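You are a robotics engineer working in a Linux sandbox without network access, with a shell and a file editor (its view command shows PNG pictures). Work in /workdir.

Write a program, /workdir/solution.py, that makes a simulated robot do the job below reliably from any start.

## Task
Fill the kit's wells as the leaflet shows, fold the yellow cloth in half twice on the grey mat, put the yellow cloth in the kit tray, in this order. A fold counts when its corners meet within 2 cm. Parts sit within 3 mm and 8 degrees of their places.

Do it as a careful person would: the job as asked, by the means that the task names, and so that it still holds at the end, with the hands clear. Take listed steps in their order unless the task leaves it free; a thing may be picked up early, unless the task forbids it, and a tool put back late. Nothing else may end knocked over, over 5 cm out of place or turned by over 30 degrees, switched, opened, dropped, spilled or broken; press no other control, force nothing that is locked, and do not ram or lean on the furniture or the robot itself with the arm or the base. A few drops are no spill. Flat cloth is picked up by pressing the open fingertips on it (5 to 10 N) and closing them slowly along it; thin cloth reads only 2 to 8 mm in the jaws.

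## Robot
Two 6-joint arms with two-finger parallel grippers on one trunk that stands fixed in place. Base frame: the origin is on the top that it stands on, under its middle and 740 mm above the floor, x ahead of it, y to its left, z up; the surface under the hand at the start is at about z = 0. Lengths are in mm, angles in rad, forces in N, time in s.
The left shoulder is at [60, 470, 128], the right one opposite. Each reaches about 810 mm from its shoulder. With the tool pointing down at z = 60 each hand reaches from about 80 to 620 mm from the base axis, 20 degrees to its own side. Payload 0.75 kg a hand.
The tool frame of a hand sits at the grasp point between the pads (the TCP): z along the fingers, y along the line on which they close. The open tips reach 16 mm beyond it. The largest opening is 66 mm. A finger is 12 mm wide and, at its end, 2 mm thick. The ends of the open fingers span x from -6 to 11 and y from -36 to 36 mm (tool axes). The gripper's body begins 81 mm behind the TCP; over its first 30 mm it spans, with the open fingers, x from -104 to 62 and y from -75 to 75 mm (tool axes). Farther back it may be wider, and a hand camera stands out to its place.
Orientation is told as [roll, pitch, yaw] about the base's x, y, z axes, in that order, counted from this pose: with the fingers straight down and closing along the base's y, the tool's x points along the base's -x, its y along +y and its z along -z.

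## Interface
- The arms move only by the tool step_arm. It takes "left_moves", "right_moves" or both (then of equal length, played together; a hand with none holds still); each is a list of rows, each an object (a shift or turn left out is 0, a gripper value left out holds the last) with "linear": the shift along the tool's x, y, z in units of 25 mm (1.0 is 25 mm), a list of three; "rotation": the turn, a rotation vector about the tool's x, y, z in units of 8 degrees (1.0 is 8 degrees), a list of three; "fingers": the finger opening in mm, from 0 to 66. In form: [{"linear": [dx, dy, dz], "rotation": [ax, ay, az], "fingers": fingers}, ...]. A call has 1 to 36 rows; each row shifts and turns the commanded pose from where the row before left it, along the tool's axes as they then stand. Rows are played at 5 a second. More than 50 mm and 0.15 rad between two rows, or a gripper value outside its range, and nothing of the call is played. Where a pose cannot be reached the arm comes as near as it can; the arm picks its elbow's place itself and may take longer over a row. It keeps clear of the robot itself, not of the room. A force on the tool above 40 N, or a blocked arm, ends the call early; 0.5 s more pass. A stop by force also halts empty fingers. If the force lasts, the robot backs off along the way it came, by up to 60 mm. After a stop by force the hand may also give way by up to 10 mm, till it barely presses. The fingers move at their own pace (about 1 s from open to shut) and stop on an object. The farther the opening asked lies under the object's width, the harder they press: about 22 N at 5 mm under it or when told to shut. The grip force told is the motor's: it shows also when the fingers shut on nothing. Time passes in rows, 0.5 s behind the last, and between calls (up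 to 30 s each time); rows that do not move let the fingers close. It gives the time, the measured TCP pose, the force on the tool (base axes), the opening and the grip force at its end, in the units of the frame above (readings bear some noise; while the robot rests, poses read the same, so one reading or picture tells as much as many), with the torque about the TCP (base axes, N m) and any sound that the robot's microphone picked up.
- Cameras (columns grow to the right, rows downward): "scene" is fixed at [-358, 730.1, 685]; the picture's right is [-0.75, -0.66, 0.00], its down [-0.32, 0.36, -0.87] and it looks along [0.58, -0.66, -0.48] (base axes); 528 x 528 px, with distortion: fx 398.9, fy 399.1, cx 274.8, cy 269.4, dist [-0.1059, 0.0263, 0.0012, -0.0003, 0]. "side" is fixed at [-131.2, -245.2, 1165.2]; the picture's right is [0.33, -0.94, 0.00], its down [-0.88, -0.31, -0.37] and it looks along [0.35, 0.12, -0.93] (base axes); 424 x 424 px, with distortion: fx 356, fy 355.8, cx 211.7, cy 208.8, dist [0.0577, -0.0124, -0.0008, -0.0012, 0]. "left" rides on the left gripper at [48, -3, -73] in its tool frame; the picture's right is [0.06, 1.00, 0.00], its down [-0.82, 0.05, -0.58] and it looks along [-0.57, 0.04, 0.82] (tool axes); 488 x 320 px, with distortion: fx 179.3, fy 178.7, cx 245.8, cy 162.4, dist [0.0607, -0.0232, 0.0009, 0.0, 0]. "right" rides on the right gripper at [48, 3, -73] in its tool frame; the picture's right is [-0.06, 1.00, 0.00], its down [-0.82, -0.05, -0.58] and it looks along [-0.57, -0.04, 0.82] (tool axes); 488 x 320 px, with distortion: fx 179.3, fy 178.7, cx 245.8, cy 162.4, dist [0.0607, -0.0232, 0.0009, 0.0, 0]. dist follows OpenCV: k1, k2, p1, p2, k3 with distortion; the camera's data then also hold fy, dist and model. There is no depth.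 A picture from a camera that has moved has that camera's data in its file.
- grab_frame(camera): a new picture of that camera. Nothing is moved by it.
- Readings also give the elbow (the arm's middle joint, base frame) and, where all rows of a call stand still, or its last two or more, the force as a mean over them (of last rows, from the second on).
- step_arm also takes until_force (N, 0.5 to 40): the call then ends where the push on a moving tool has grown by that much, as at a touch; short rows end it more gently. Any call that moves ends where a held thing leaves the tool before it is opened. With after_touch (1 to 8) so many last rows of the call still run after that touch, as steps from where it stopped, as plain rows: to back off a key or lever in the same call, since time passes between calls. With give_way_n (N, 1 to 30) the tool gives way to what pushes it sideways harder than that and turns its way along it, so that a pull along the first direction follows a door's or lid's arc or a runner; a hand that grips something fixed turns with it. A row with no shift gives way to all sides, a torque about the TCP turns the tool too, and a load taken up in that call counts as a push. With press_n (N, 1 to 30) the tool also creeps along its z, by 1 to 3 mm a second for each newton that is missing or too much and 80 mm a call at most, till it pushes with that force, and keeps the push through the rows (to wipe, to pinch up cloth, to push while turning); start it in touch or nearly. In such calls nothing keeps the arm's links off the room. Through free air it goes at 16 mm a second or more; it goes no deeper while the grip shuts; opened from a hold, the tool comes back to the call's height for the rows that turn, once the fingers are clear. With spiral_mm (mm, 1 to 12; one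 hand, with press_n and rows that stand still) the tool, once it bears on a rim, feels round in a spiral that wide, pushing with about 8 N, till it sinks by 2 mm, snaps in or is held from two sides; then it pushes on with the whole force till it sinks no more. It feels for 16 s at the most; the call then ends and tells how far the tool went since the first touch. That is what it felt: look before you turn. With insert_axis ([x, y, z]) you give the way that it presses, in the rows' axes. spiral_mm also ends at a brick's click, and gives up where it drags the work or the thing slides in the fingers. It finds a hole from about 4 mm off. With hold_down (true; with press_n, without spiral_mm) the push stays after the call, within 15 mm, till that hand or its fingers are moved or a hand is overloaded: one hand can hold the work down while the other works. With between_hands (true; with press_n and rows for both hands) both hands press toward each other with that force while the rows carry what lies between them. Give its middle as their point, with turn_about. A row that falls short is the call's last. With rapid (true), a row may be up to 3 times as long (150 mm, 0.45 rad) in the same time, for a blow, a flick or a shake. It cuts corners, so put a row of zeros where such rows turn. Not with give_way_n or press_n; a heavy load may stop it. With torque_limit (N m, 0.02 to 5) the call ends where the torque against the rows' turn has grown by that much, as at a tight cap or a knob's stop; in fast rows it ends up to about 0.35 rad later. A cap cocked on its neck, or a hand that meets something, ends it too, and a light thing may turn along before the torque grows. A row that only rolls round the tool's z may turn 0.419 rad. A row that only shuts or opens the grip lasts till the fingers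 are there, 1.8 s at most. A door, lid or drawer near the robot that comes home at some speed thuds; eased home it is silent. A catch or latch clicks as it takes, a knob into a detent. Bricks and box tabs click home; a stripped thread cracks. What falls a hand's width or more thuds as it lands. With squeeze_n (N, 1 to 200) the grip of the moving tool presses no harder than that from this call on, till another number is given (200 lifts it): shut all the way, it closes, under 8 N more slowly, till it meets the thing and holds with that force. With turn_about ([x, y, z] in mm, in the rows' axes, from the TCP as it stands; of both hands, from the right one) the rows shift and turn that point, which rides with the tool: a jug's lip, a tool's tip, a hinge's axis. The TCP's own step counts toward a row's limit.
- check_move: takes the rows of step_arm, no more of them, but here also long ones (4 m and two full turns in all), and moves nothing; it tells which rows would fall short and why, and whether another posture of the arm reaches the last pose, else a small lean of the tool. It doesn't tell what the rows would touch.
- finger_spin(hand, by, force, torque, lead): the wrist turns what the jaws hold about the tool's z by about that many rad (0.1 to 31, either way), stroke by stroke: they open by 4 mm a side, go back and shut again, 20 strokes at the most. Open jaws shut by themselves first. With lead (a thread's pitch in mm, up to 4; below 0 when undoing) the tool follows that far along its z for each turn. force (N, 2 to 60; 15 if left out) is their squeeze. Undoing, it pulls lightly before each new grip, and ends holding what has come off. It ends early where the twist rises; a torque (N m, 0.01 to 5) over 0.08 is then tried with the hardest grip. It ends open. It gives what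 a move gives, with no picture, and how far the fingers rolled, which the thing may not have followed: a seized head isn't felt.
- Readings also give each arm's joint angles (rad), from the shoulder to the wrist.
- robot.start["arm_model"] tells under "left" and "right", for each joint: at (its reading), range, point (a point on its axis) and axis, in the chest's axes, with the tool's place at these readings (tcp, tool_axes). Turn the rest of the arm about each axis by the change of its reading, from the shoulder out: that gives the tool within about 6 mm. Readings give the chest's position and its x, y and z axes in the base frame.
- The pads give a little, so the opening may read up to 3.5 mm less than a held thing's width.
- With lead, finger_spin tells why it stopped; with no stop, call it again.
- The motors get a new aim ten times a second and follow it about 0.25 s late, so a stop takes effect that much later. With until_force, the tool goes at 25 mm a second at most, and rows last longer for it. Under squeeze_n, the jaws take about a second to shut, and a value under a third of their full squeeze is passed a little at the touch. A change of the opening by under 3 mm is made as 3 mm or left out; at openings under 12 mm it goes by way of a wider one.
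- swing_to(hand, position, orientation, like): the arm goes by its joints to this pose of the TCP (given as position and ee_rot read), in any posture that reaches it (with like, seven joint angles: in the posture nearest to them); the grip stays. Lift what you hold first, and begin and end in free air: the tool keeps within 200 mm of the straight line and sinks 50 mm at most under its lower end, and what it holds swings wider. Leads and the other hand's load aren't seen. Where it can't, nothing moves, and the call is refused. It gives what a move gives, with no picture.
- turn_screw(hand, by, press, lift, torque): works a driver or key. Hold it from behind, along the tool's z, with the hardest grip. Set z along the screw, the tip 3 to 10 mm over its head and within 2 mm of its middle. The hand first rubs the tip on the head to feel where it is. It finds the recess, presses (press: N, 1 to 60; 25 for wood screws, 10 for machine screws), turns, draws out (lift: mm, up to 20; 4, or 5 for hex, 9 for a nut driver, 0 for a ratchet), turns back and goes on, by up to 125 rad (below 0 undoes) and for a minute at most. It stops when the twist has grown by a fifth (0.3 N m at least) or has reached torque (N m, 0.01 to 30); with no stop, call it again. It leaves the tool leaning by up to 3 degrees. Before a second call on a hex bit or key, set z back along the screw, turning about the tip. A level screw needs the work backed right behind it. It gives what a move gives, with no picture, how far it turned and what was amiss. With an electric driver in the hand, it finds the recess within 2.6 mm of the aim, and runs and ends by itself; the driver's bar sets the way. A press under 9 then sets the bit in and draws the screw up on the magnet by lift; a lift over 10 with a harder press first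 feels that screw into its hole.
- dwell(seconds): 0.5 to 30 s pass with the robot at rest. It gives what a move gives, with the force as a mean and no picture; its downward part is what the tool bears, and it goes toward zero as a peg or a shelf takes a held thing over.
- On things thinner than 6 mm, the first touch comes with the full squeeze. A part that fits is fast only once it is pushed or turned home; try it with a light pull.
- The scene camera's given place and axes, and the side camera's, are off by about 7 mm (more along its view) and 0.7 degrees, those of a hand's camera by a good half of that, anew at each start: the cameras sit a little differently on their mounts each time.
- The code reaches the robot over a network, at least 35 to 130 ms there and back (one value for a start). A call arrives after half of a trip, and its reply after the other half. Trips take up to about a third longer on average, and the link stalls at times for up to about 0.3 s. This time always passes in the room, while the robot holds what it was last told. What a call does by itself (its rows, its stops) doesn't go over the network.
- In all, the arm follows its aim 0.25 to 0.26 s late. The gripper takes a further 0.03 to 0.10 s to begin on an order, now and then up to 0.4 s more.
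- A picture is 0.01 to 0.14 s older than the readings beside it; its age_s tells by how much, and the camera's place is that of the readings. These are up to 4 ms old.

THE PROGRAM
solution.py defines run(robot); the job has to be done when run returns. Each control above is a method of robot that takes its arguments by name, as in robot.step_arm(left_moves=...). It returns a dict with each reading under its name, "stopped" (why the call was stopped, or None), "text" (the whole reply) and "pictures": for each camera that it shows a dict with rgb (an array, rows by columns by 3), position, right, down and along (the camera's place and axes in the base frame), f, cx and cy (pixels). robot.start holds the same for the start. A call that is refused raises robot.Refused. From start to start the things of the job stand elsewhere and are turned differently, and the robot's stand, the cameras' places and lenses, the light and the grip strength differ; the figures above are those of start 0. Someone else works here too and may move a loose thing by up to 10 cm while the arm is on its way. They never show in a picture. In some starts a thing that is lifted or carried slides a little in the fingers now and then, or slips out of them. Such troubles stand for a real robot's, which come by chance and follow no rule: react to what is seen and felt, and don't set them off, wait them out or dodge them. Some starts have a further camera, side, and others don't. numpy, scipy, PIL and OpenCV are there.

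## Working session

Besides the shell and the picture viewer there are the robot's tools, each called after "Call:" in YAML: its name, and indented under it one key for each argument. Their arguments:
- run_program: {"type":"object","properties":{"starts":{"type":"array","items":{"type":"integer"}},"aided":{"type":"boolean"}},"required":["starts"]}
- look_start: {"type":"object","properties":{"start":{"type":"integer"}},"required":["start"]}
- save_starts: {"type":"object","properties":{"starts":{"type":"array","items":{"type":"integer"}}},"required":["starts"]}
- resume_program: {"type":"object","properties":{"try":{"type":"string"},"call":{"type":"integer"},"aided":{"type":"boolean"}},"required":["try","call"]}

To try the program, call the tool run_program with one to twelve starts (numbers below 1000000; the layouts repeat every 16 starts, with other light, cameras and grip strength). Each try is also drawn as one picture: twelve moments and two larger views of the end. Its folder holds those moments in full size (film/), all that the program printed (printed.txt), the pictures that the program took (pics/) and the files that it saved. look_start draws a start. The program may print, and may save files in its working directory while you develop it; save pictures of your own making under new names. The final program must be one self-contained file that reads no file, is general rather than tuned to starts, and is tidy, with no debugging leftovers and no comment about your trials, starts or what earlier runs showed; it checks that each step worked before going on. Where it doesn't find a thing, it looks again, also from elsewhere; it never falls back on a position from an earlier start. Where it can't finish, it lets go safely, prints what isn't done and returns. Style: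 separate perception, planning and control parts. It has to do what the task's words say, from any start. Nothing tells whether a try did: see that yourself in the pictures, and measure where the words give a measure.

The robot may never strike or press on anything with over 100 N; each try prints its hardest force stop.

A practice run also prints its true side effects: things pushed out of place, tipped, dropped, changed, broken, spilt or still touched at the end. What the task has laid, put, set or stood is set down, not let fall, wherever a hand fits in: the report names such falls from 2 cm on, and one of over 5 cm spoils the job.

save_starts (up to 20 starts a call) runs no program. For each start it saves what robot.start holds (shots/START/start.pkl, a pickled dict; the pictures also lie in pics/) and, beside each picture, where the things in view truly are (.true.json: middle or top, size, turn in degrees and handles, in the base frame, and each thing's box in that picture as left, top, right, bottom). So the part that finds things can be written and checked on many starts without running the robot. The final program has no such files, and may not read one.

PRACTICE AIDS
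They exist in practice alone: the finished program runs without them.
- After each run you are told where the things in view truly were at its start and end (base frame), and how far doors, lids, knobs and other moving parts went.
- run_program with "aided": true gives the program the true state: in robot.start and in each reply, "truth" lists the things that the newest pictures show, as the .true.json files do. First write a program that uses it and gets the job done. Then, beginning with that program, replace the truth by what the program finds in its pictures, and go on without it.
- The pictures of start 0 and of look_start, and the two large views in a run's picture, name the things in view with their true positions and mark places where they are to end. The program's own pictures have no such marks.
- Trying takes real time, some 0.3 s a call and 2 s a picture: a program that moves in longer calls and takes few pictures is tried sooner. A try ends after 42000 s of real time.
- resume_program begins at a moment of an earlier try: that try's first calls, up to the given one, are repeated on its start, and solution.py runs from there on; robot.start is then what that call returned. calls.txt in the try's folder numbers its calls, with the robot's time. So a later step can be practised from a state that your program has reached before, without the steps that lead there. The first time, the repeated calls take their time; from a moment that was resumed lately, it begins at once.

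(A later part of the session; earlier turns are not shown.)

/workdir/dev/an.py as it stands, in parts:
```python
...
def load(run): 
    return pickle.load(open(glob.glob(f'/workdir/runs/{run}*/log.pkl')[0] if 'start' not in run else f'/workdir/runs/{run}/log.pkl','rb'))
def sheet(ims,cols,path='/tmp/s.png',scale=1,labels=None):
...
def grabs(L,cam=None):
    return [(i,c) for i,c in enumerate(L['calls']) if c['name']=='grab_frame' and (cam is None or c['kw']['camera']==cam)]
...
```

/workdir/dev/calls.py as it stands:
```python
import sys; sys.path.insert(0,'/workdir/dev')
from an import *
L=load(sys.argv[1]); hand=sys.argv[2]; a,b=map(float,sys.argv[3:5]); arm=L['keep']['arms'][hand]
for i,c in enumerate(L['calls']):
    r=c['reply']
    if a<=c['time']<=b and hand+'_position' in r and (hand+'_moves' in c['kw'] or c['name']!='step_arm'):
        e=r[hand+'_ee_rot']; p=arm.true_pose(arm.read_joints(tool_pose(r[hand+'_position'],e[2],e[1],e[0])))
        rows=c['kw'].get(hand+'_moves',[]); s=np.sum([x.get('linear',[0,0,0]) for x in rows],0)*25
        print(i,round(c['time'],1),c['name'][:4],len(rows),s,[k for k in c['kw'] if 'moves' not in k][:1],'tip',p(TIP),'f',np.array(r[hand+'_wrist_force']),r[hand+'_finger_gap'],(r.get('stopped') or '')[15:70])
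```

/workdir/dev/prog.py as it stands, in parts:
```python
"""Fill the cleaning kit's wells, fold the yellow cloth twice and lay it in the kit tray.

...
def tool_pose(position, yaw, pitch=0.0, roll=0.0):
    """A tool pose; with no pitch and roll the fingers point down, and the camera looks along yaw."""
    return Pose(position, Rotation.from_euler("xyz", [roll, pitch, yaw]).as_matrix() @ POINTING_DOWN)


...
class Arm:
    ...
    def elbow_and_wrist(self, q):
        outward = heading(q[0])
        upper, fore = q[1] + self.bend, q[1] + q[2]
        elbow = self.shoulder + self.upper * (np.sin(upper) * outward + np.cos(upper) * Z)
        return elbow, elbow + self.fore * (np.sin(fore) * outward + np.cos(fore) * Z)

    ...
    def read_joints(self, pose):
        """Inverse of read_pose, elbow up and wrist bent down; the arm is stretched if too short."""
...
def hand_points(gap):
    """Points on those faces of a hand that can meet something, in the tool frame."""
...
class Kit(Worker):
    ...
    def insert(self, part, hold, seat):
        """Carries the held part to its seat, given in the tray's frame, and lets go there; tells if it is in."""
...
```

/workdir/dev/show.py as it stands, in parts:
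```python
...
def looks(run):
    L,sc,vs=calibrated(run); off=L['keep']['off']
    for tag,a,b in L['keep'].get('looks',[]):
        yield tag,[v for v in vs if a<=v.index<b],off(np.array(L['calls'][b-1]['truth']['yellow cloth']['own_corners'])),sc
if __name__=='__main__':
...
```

View /tmp/s.png

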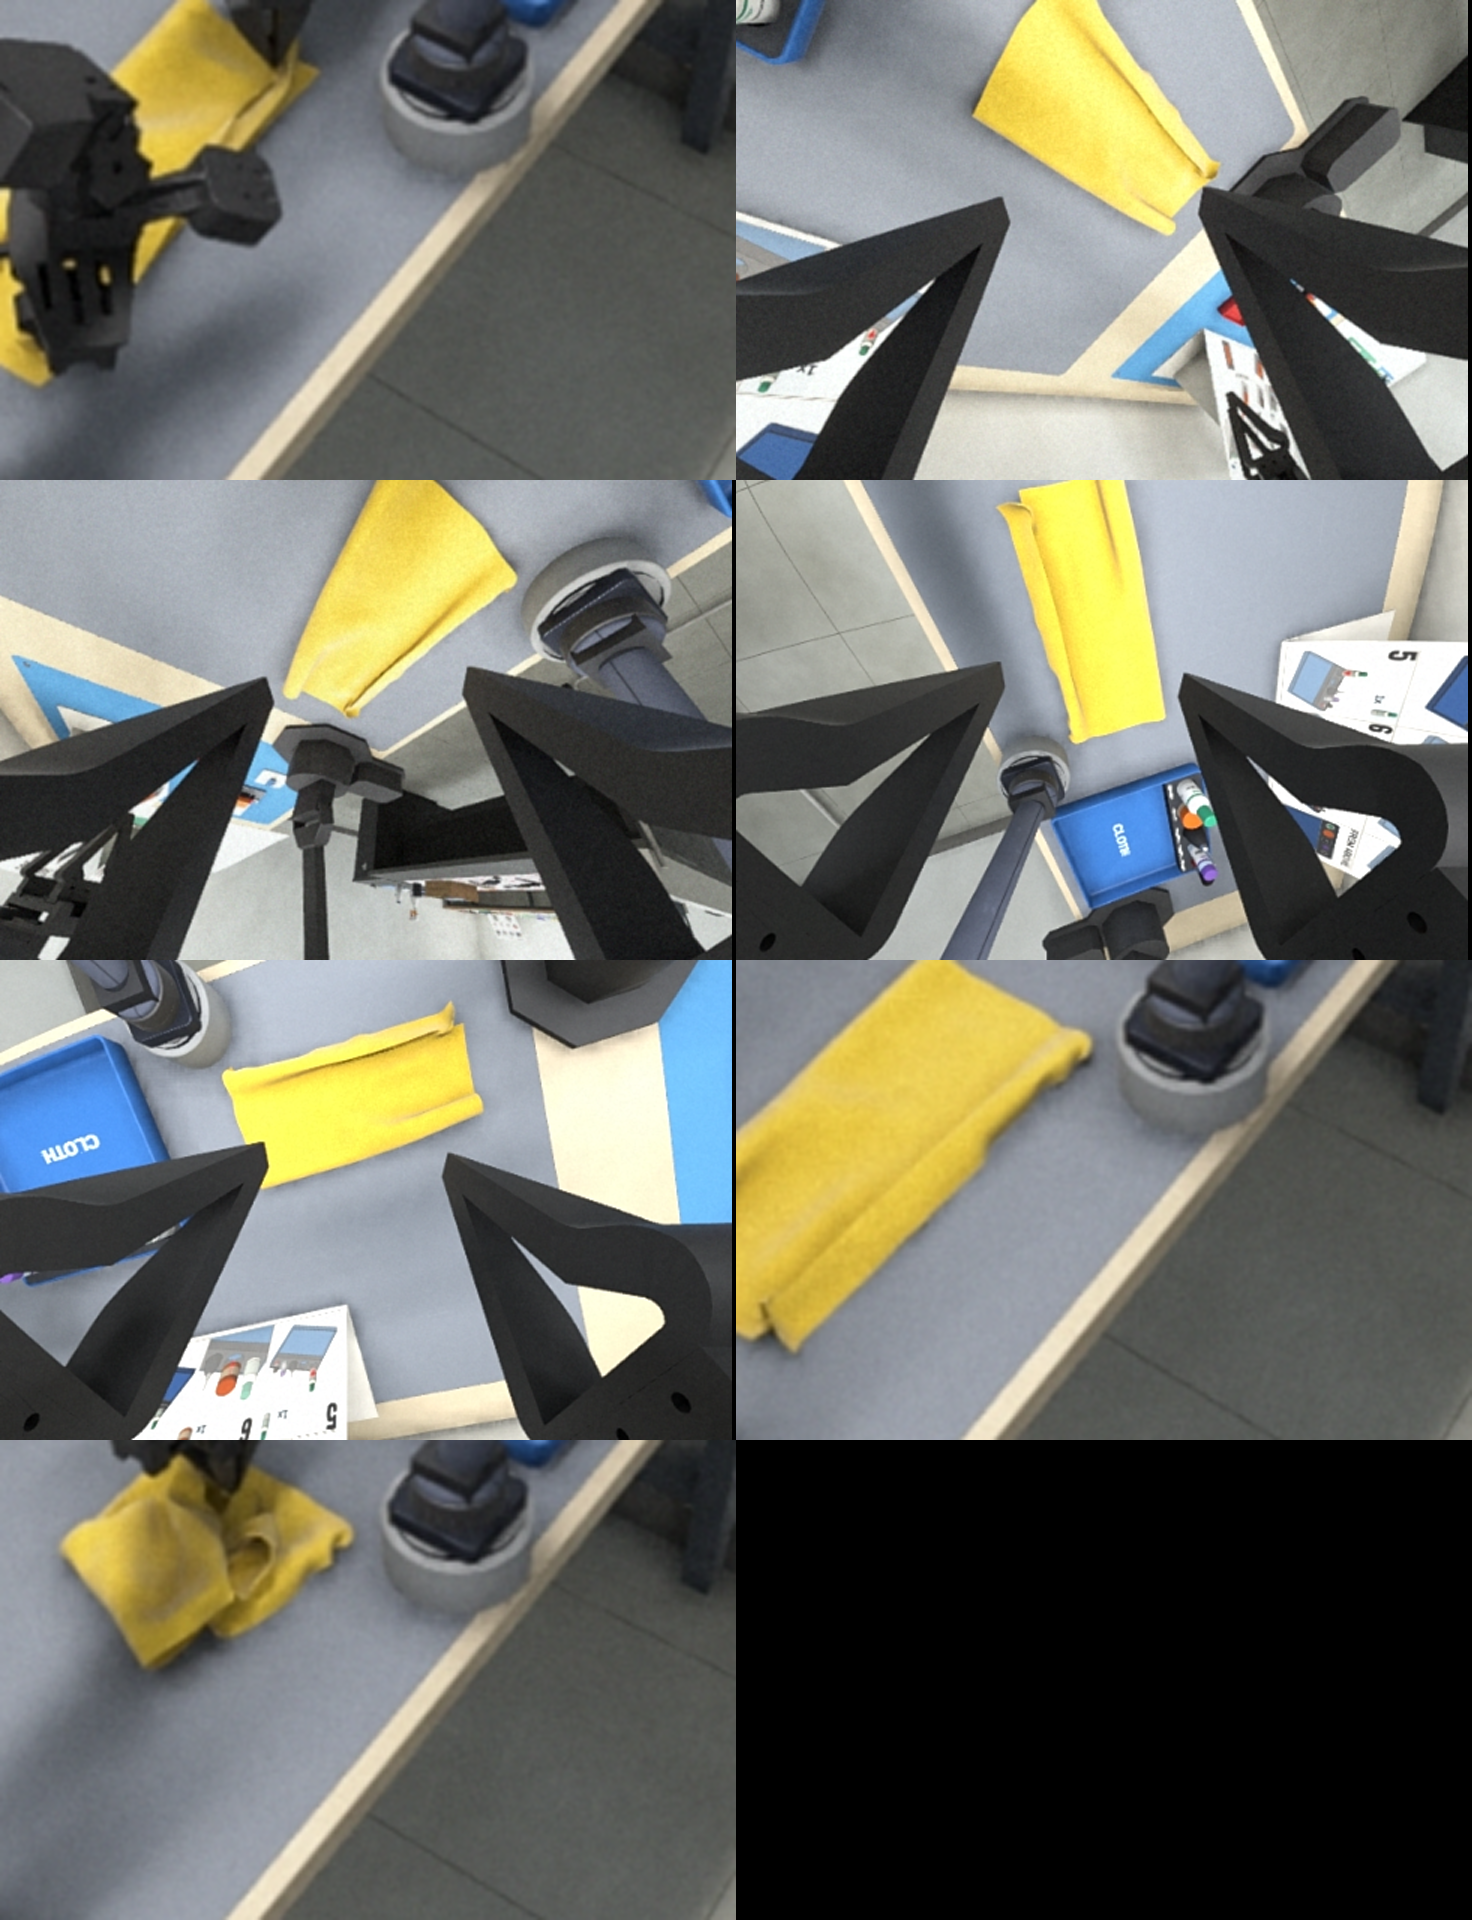

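```bash
cd /workdir && sed -n 1,200p runs/012_start0/solution.py | head -50; head -30 runs/012_start0/log.txt | cut -c1-170
```

```text
import sys; sys.path.insert(0,'/workdir/dev')
from cl import *
def body(r):
    d,scene,views=setup(r); h=d.hands['left']; rng=np.random.default_rng(START); res=r.keep['res']=[]
    C=lambda: r.off(r.corners())
    mv=lambda p,gap=None,**k: d.move({'left':p},gaps=None if gap is None else {'left':gap},**k)
    d.move({'left':tool_pose([250,200,200],-90*DEG),'right':tool_pose([230,-300,220],60*DEG)})
    # name, closing angle from bisector, outer finger inside(+)/outside(-), lateral, gap
    V=[('diag',0,-5,0,40),('edge',45,-6,15,40),('across',90,0,35,50),('diagridge',0,10,0,50),('edge',45,-6,15,28),('edge',45,-6,15,56),('diag',0,-5,0,56),('edge',45,-18,15,40),('edgeridge',45,8,18,50),('diag',0,-5,0,28),('edge',45,-6,25,40),('diag',0,-18,0,46)]
    b=unit(np.r_[(r.truth['yellow cloth']['centre']-C()[3])[:2],0])
    for n in range(9):
        name,ang,outer,lat,gap=V[(START+5*n)%len(V)]; depth=rng.choice([3,6]); 
        c=C()[3]; mv(tool_pose(at_height(c+10*b,110),bearing(b)),66,rest=1); v=d.look('left'); c=C()[3]
        lc=local_corner(v,c)
        if lc is None: r.say('no corner',c); break
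        tip,b,span=lc; s=rng.choice([1,-1]); cl=rotation(s*ang*DEG*Z)@b
        centre=tip+lat*b if name=='across' else tip+(outer+gap/2)*cl+lat*(rotation(-s*90*DEG*Z)@cl)
        pose=pinch_pose(h.arm,scene,centre,cl,gap,prefer=bearing(b))
        if pose is None: r.say('no pose'); break
        mv(pose.shifted(25*Z),gap,speed=120); d.settle({'left':pose.shifted(25*Z)},tolerance=1.5,tries=2); f0=h.force
        mv(pose.shifted(-depth*Z),speed=40,rest=2); touch=pose.inverse()(h.pose(TIP))-TIP; f1=h.force-f0; d.look('left')
        g=list(np.arange(gap-4,0,-4))+[0,0]
        d.play({'left':[h.aim]*len(g)},{'left':g}); g1=h.gap; d.look('left'); P0=h.pose
        mv(pose.shifted(60*Z),speed=80,rest=1); d.look('left'); rel=h.pose.inverse()(C()[3])-TIP; g2=h.gap
        held=g2>0.6; after=None
        if held:
            target=at_height(pose.p-(100 if n==0 else 25)*b,pose.p[2]); target[:2]=np.clip(target[:2],[150,100],[350,350])
            p2=Pose(target,pose.R); mv([p2.shifted(30*Z),p2.shifted(2*Z)],speed=80,rest=1); g3=h.gap; P1=h.pose
            d.grip({'left':gap}); mv(p2.shifted(60*Z),speed=80,rest=1); d.look('left')
            after=(C()[3]-P1(TIP))-(tip-pose(TIP))
            after=np.array([after@b,after@np.cross(Z,b),after[2]])
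        r.say(name,gap,outer,lat,'d',depth,'span',round(span),'cz',round(c[2]),'touch',touch,'f',round(f1[2],1),'gaps',g1,g2,'rel',rel,'after',after)
        res.append(dict(name=name,gap=gap,outer=outer,lat=lat,depth=depth,span=span,cz=c[2],touch=touch,f=f1,g1=g1,g2=g2,rel=rel,after=after,call=r.n,start=START))
run=harnessed(body)
[27 23s] agreeing [391, 2265]
[27 23s] miss [391, 2265]
[41 55s] diag 40 -5 0 d 6 span 103 cz 1 touch [-1.7 -2.2 -1.6] f 16.6 gaps 2.2 2.2 rel [2.  2.2 1. ] after [ 4.3 -6.6 -2.6]
[54 76s] edge 56 -6 15 d 6 span 127 cz 1 touch [ 0.3  3.6 -1.8] f 23.1 gaps 2.9 2.6 rel [ 19.7 -17.8  12.8] after [-21.1 -10.4  -2.5]
[67 92s] edge 40 -6 25 d 3 span 94 cz 1 touch [-0.6  2.6 -1.6] f 13.9 gaps 2.9 2.9 rel [29.  -0.7 -2.6] after [-4.1 11.7 -2.4]
[73 102s] STOP stopped in row 3 (left hand): the held thing left the tool; the commanded pose is now the measured one
[80 108s] diagridge 50 10 0 d 3 span 84 cz 1 touch [-0.8 -1.1 -1.8] f 15.6 gaps 38.4 38.4 rel [18.1 46.5 65.6] after [ 13.6 -17.2  -9.7]
[94 135s] edgeridge 50 8 18 d 3 span 93 cz 1 touch [ 0.5 -0.5 -2.2] f 17.3 gaps 3.5 2.9 rel [11.7 14.2 13.6] after [ 1.2  9.6 -2.8]
[109 163s] edge 40 -6 15 d 6 span 93 cz 1 touch [ 1.1 -0.2 -1.5] f 36.1 gaps 9.0 2.6 rel [12.4 -0.1  3.7] after [ 3.6 -7.3 -2.7]
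[122 188s] diag 56 -5 0 d 6 span 90 cz 1 touch [ 0.4 -0.4 -1.5] f 31.0 gaps 3.5 2.9 rel [-1.5  0.8  1.4] after [17.7 -3.6 -2.6]
[135 213s] diag 46 -18 0 d 6 span 154 cz 1 touch [-0.4 -0.4 -1.1] f 28.3 gaps 2.9 2.6 rel [-7.6  0.9  1.9] after [ 4.3  3.3 -2. ]
[148 232s] edge 28 -6 15 d 6 span 198 cz 1 touch [-1.   1.9 -1.7] f 25.7 gaps 1.9 1.6 rel [31.2 -3.  13.6] after [-0.9 -5.6  1.5]
[148 232s] real 1045
```

```bash
cd /workdir && cat > /tmp/a.py <<'E'
import sys; sys.path.insert(0,'/workdir/dev')
from an import *
ims=[];lab=[]
for s in (0,1,2,4,6,9):
    L=load(f'012_start{s}'); g=grabs(L,'left')
    for e in L['keep']['res']:
        if e['name']=='diag' and e['gap'] in(28,40) and len(ims)<24 and e['after'] is not None:
            gs=[c for i,c in g if i<=e['call']][-4:]
            for c in gs:
                im=np.asarray(c['reply']['pictures']['left']['rgb']); ims.append(cv2.resize(im[70:190,180:310],None,fx=3,fy=3,interpolation=cv2.INTER_CUBIC)); lab.append(f"{s} {e['gap']} {e['g2']}")
sheet(ims[:16],4,labels=lab)
E
python3 /tmp/a.py
```

```text
(no output)
```

View /tmp/s.png

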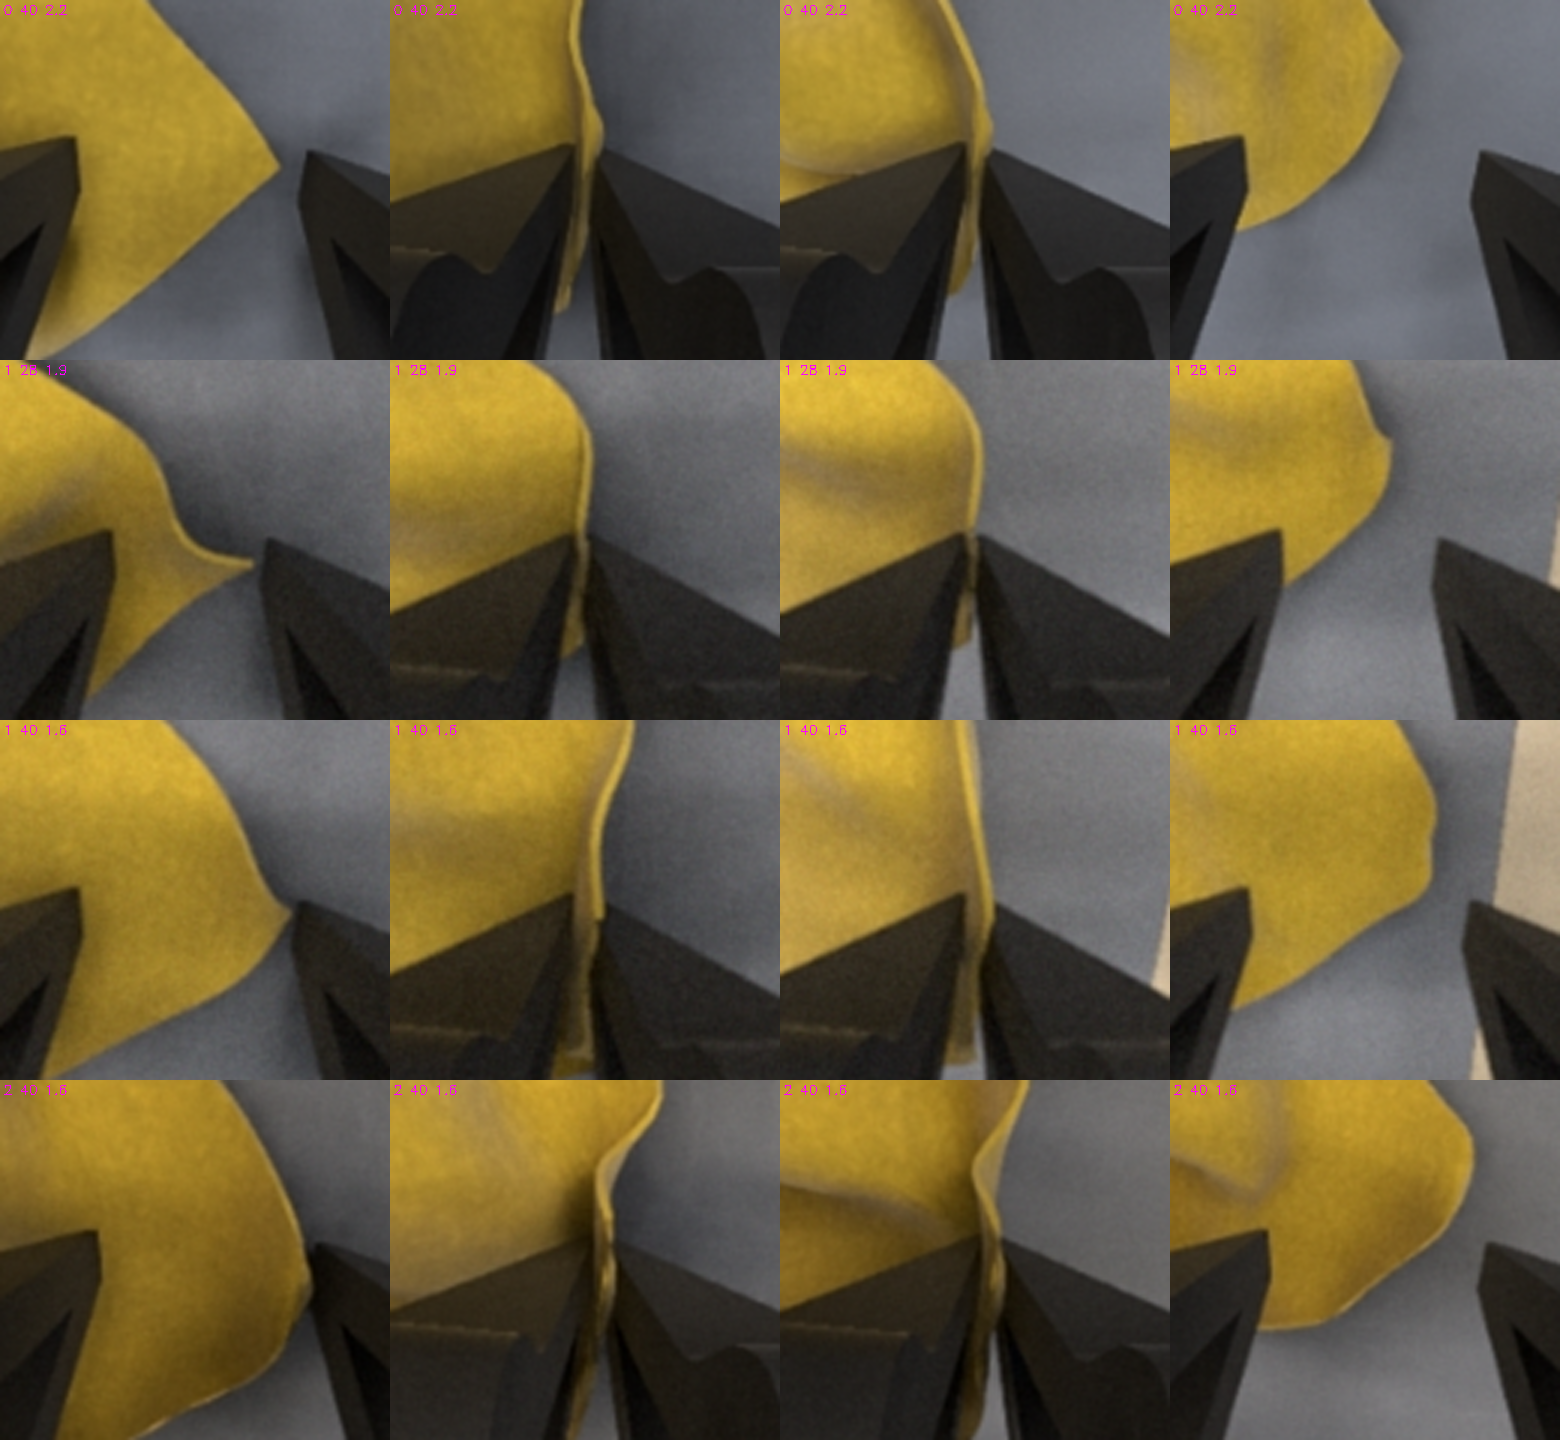

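```bash
cd /workdir && grep -H "STOP" runs/013_start*/log.txt | cut -c6-200 | grep -v "left the tool" | head; python3 dev/calls.py 013_start20 right 225 262 | cut -c1-170
```

```text
013_start17/log.txt:[127 185s] STOP stopped in row 5 (left hand): the force on the tool passed its limit at 48 N (the readings are from after the stop); the commanded pose is now the mea
013_start20/log.txt:[120 169s] STOP stopped in row 5 (left hand): the force on the tool passed its limit at 46 N (the readings are from after the stop); the commanded pose is now the mea
013_start23/log.txt:[261 408s] STOP stopped in row 2 (left hand): the force on the tool passed its limit at 40 N (the readings are from after the stop) (hand on the other arm); the comma
013_start23/log.txt:[266 418s] STOP stopped in row 7 (left hand): the arm was blocked (hand on the other arm); the commanded pose is now the measured one
013_start23/log.txt:[291 452s] STOP stopped in row 12 (left hand): the force on the tool passed its limit at 42 N (the readings are from after the stop); the commanded pose is now the me
151 225.9 step 4 [ 3.7  4.7 71.9] [] tip [301.3 -51.7  30.4] f [ 0.9 -0.4  2.1] 30.0 
152 227.3 step 4 [ 0.4  1.6 26.2] [] tip [300.3 -51.7   4.9] f [1.4 1.  3.5] 30.0 
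153 228.5 step 3 [ 0.  0. -0.] ['press_n'] tip [300.4 -51.1   2.3] f [ 0.3 -0.1 10.4] 29.7 
154 230.7 step 8 [ -3.3 -16.7   1.8] ['press_n'] tip [301.7 -38.4   2.2] f [-3.6 -9.   8.7] 1.9 
155 231.5 step 1 [  0.5  -7.6 -27. ] [] tip [299.7 -34.5   8.2] f [-0.2 -0.9 -3.7] 1.9 
162 245.4 step 22 [-161.1  119.2 -230.2] [] tip [ 77.5  49.3 298.6] f [ -2.  -10.7  -7.2] 1.9 
163 247.0 dwel 0 0.0 ['seconds'] tip [ 77.3  49.4 298.7] f [-2.1 -9.6 -7.8] 1.9 
165 251.1 step 17 [  26.8 -317.8  252.3] [] tip [352.6  52.6   7. ] f [-2.   0.   3.9] 1.9 
167 252.8 step 5 [ -5.7 -12.3  -5.6] [] tip [354.4  52.2   6.5] f [ 4.1 13.6  0.8] 1.9 
168 254.4 step 5 [  0.8 -12.1   1.4] [] tip [357.9  46.7   6.6] f [-0.6  8.6  0.4] 1.9 
169 255.8 step 8 [ -2.1 -13.6  -0.4] [] tip [373.7  32.    4. ] f [-1.  -3.6  1.3] 11.9 3 (left hand): the held thing left the tool; the comman
170 257.6 step 6 [-11.1  -8.8 -12.7] [] tip [380.9  29.2  10.6] f [ 4.6  8.4 -3.6] 30.5 
172 261.4 step 5 [-30.    8.6 -58. ] [] tip [381.1  28.7  71.6] f [-0.4  1.5 -3.4] 30.5 
```

```bash
cd /workdir && python3 dev/calls.py 013_start20 left 150 172 | cut -c1-150; cat > /tmp/a.py <<'E'
import sys; sys.path.insert(0,'/workdir/dev')
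from an import *
np.set_printoptions(precision=2)
L=load('013_start20')
for i in range(113,121):
    c=L['calls'][i]; r=c['reply']
    if 'left_joint angles' in r: print(i,c['name'],np.array(r['left_joint angles']),r['text'][:420].replace('\n',' ') if i in(117,118) else '')
print(L['keep']['arms']['left'].limits.T)
E
python3 /tmp/a.py
```

```text
112 158.2 step 1 [-0.  -0.1 -4.6] [] tip [327.8 433.4 216.8] f [-2.5 -0.1 -3.8] 65.9 
113 160.8 step 15 [-119.  -287.4 -242.3] [] tip [178.2 230.6 398.9] f [-1.1  5.5 -7.5] 65.9 
115 164.5 step 15 [-119.9   95.1  131.8] [] tip [310.5 205.4 245.5] f [-2.4  1.4 -1. ] 65.9 
119 167.2 step 7 [  7.   84.6 180.3] [] tip [269.2 250.2  57.5] f [ 4.6 -2.6  0.3] 30.0 
120 168.8 step 5 [-1.3  2.8 86. ] [] tip [267.  243.3   3.1] f [-1.1  1.   3.6] 30.2 5 (left hand): the force on the tool passed its limit a
121 171.2 step 9 [ 28.6 -66.5   6.3] [] tip [224.8 190.7   3. ] f [-2.6  5.2  0.4] 30.0 
113 step_arm [ 1.23 -0.13  0.    1.06 -0.16  2.19 -0.31] 
115 step_arm [0.54 0.14 0.   1.38 0.49 1.84 0.65] 
119 step_arm [ 0.7  -0.08  0.    2.21  0.18  0.95  0.54] 
120 step_arm [0.72 0.06 0.   2.28 0.21 0.76 0.52] 
[[-3.05 -1.82  0.03 -3.05 -1.83 -3.05]
 [ 3.05  1.22  3.11  3.05  2.2   3.05]]
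```

```bash
cd /workdir && cat > /tmp/a.py <<'E'
import sys,re,json,collections; sys.path.insert(0,'/workdir/dev')
from an import *
L=load('013_start20')
print(L['calls'][113]['reply'].keys()); print(L['calls'][113]['reply']['text'][:700])
seen=collections.Counter()
for s in range(16,25):
    for c in load(f'013_start{s}')['calls'][1:]:
        if c['name']=='step_arm': seen[re.sub(r'[-\d.]+','#',c['reply']['text'].split('\n')[0])[:260]]+=1
for k,v in seen.most_common(14): print(v,k)
for s in range(16):
    t={x['name']:x for x in json.load(open(glob.glob(f'shots/{s}/pics/*side.true.json')[0]))} if 0 else None
E
python3 /tmp/a.py; ls shots/0 shots/0/pics; head -c 600 shots/0/pics/*side.true.json
```

```text
dict_keys(['stopped', 'text', 'time', 'left_position', 'left_ee_rot', 'left_wrist_force', 'left_wrist_torque', 'left_finger_gap', 'left_gripper_force', 'left_joint angles', 'left_elbow', 'left hand out of reach, approached as far as the arm can', 'right_position', 'right_ee_rot', 'right_wrist_force', 'right_wrist_torque', 'right_finger_gap', 'right_gripper_force', 'right_joint angles', 'right_elbow', "left joints allow a turn about the tool's z of", 'chest position', 'chest axes', 'truth', 'pictures'])
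time: 160.8
left_position: [174.0, 230.5, 414.1]
left_ee_rot: [0.131, 0.016, -1.438]
left_wrist_force: [-1.1, 5.5, -7.5]
left_wrist_torque: [-0.11, 0.08, 0.01]
left_finger_gap: 65.9
left_gripper_force: 0.1
left_joint angles: [1.225, -0.127, 0.0, 1.059, -0.161, 2.192, -0.311]
left_elbow: [67.0, 450.1, 433.1]
left hand out of reach, approached as far as the arm can: row 10 (row 10: joint 5 at its end (1 is at the shoulder); short by 26.0 mm and 0.052 rad)
right_position: [255.0, -327.9, 238.2]
right_ee_rot: [0.068, 0.002, 0.674]
right_wrist_force: [3.4, 2.6, 1.6]
right_wrist_torque: [0.07, -0.02, 0.08]
right_finger_gap: 65.9
right_gripper_force: 0.0
right_joint angles: [0.572, -0.384, 0.0, 1.9
1797 time: #
shots/0:
pics
start.pkl

shots/0/pics:
000_left.json
000_left.png
000_left.true.json
000_right.json
000_right.png
000_right.true.json
000_scene.json
000_scene.png
000_scene.true.json
000_side.json
000_side.png
000_side.true.json
{"time_s": 0.0, "things": [{"name": "swab tube", "centre": [387.0, -113.0, 42.0], "size": [27.0, 27.0, 84.0], "yaw": -172.0, "tilt": 0, "foot_top_z": [0.0, 84.0], "box": [224, 178, 233, 195]}, {"name": "air blower", "centre": [360.0, -43.0, 49.0], "size": [38.0, 38.0, 98.0], "yaw": 151.0, "tilt": 0, "foot_top_z": [0.0, 98.0], "box": [201, 180, 212, 197]}, {"name": "dust brush", "centre": [282.0, -16.0, 35.0], "size": [23.0, 23.0, 70.0], "yaw": 162.0, "tilt": 0, "foot_top_z": [0.0, 70.0], "box": [187, 198, 195, 212]}, {"name": "spray bottle", "centre": [383.0, -176.0, 51.0], "size": [33.0, 33.0
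```

```bash
cd /workdir && cat > /tmp/a.py <<'E'
import sys,re,json,collections; sys.path.insert(0,'/workdir/dev')
from an import *
seen=collections.Counter()
for s in range(16,25):
    for c in load(f'013_start{s}')['calls'][1:]:
        for k,v in c['reply'].items():
            if 'reach' in k or 'short' in k or 'clear' in k: seen[re.sub(r'[-\d.]+','#',k+str(v))[:160]]+=1
            elif not k.startswith(('left_','right_')): seen[k[:60]]+=1
for k,v in seen.most_common(30): print(v,k)
for s in range(16):
    t={x['name']:x for x in json.load(open(glob.glob(f'shots/{s}/pics/*side.true.json')[0]))['things']}
    print(s,t['leaflet']['centre'][:2],t['leaflet']['yaw'],t['kit tray']['centre'][:2],t['kit tray']['yaw'],np.array(t['yellow cloth']['own_corners']).astype(int).tolist())
E
python3 /tmp/a.py
```

```text
2512 stopped
2512 text
2512 truth
2512 pictures
1828 time
1828 chest position
1828 chest axes
1113 right joints allow a turn about the tool's z of
823 left joints allow a turn about the tool's z of
684 taken
288 stops so far
37 stopped in row 9 (right hand)
20 left hand out of reach, approached as far as the arm canrow # (row #: the arm would meet the other arm; short by # mm and # rad)
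6 stopped in row 10 (right hand)
5 right hand out of reach, approached as far as the arm canrow # (row #: the arm would meet the other arm; short by # mm and # rad)
4 left hand out of reach, approached as far as the arm canrow # (row #: joint # at its end (# is at the shoulder); short by # mm and # rad)
3 left hand out of reach, approached as far as the arm canrow # (row #: the arm is stretched; short by # mm and # rad)
2 stopped in row 5 (left hand)
2 right hand out of reach, approached as far as the arm canrow # (row #: the arm is stretched; short by # mm and # rad)
1 stopped in row 7 (right hand)
1 stopped in row 23 (right hand)
1 stopped in row 3 (left hand)
1 stopped in row 1 (left hand)
1 left hand out of reach, approached as far as the arm canrow # (row #: the arm would meet the robot's body; short by # mm and # rad)
1 stopped in row 2 (left hand)
1 stopped in row 7 (left hand)
1 stopped in row 12 (left hand)
0 [436.0, 860.0] -90.0 [125.0, -220.0] -90.0 [[64, 159, 2], [108, 85, 1], [104, -70, 18], [218, 158, 1]]
1 [436.0, 860.0] -90.0 [125.0, -220.0] -90.0 [[88, 152, 15], [149, 95, 1], [111, 55, 19], [198, 194, 2]]
2 [436.0, 860.0] -90.0 [125.0, -220.0] -90.0 [[141, 137, 5], [207, 84, 1], [187, 32, 9], [271, 189, 1]]
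3 [436.0, 860.0] -90.0 [125.0, -220.0] -90.0 [[152, 150, 5], [220, 94, 1], [197, 60, 22], [280, 206, 1]]
4 [500.0, -136.0] -92.0 [125.0, -220.0] -90.0 [[68, 150, 6], [132, 86, 1], [170, -30, 27], [228, 200, 1]]
5 [436.0, 860.0] -90.0 [125.0, -220.0] -90.0 [[167, 145, 7], [204, 58, 1], [152, 38, 1], [315, 104, 1]]
6 [436.0, 860.0] -90.0 [125.0, -220.0] -90.0 [[151, 126, 6], [201, 50, 1], [159, 36, 39], [279, 141, 1]]
7 [526.0, -93.0] -90.0 [125.0, -220.0] -90.0 [[154, 202, 27], [191, 116, 1], [152, 33, 15], [283, 182, 1]]
8 [386.0, 860.0] -90.0 [75.0, -220.0] -90.0 [[96, 117, 1], [166, 70, 1], [130, 17, 16], [233, 173, 1]]
9 [511.0, -96.0] -92.0 [125.0, -220.0] -90.0 [[131, 180, 4], [184, 104, 1], [154, 90, 33], [279, 196, 1]]
10 [436.0, 860.0] -90.0 [125.0, -220.0] -90.0 [[79, 157, 14], [120, 85, 1], [68, 62, 7], [245, 115, 1]]
11 [526.0, -70.0] -90.0 [125.0, -220.0] -90.0 [[81, 98, 5], [137, 35, 1], [122, 3, 45], [184, 134, 1]]
12 [528.0, -72.0] -91.0 [125.0, -220.0] -90.0 [[45, 178, 4], [105, 121, 1], [67, 81, 35], [168, 216, 1]]
13 [507.0, -87.0] -94.0 [125.0, -220.0] -90.0 [[102, 128, 1], [162, 65, 1], [119, 28, 29], [228, 160, 1]]
14 [436.0, 860.0] -90.0 [125.0, -220.0] -90.0 [[45, 128, 8], [110, 61, 1], [87, 5, 12], [231, 154, 1]]
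15 [436.0, 860.0] -90.0 [125.0, -220.0] -90.0 [[72, 122, 11], [151, 91, 1], [164, 44, 38], [205, 194, 1]]
```

```bash
cd /workdir && cat > /tmp/a.py <<'E'
import sys,re,json,collections; sys.path.insert(0,'/workdir/dev')
from an import *
from scipy.spatial import cKDTree
for s in range(16,25):
    L=load(f'013_start{s}'); arms=L['keep']['arms']; best=1e9
    for i,c in enumerate(L['calls'][1:],1):
        r=c['reply']
        if 'left_position' not in r: continue
        P={}
        for n in arms:
            e=r[n+'_ee_rot']; p=tool_pose(r[n+'_position'],e[2],e[1],e[0]); el,w=arms[n].elbow_and_wrist(arms[n].read_joints(p))
            P[n]=(p(hand_points(r[n+'_finger_gap'])),np.linspace(el,w,12),p)
        dh=cKDTree(P['left'][0]).query(P['right'][0])[0].min(); df=cKDTree(np.r_[P['left'][0],P['left'][1]]).query(np.r_[P['right'][0],P['right'][1]])[0].min()
        f=[v for k,v in r.items() if 'out of reach' in k and 'meet' in v]
        n=max(len(c['kw'].get(k,[])) for k in('left_moves','right_moves'))
        if f and f[0].startswith(f'row {n} ') or (f and f'{n}' in f[0][:40]): print(s,i,n,round(dh),round(df),f[0][:120])
        elif not f: best=min(best,dh)
    print(s,'least unflagged',round(best))
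E
python3 /tmp/a.py
```

```text
16 least unflagged 22
17 least unflagged 4
18 least unflagged 41
19 least unflagged 13
20 least unflagged 51
21 least unflagged 16
22 least unflagged 85
23 198 1 9 9 row 1 (row 1: the arm would meet the other arm; short by 23.0 mm and 0.035 rad)
23 200 1 8 8 row 1 (row 1: the arm would meet the other arm; short by 28.0 mm and 0.0 rad)
23 201 1 8 8 row 1 (row 1: the arm would meet the other arm; short by 9.0 mm and 0.0 rad)
23 235 1 10 10 row 1 (row 1: the arm would meet the other arm; short by 10.0 mm and 0.0 rad)
23 265 1 11 11 row 1 (row 1: the arm would meet the other arm; short by 5.0 mm and 0.0 rad)
23 274 1 6 6 row 1 (row 1: the arm would meet the other arm; short by 26.0 mm and 0.0 rad)
23 275 1 6 6 row 1 (row 1: the arm would meet the other arm; short by 9.0 mm and 0.0 rad)
23 277 1 6 6 row 1 (row 1: the arm would meet the other arm; short by 19.0 mm and 0.017 rad)
23 least unflagged 3
24 least unflagged 26
```

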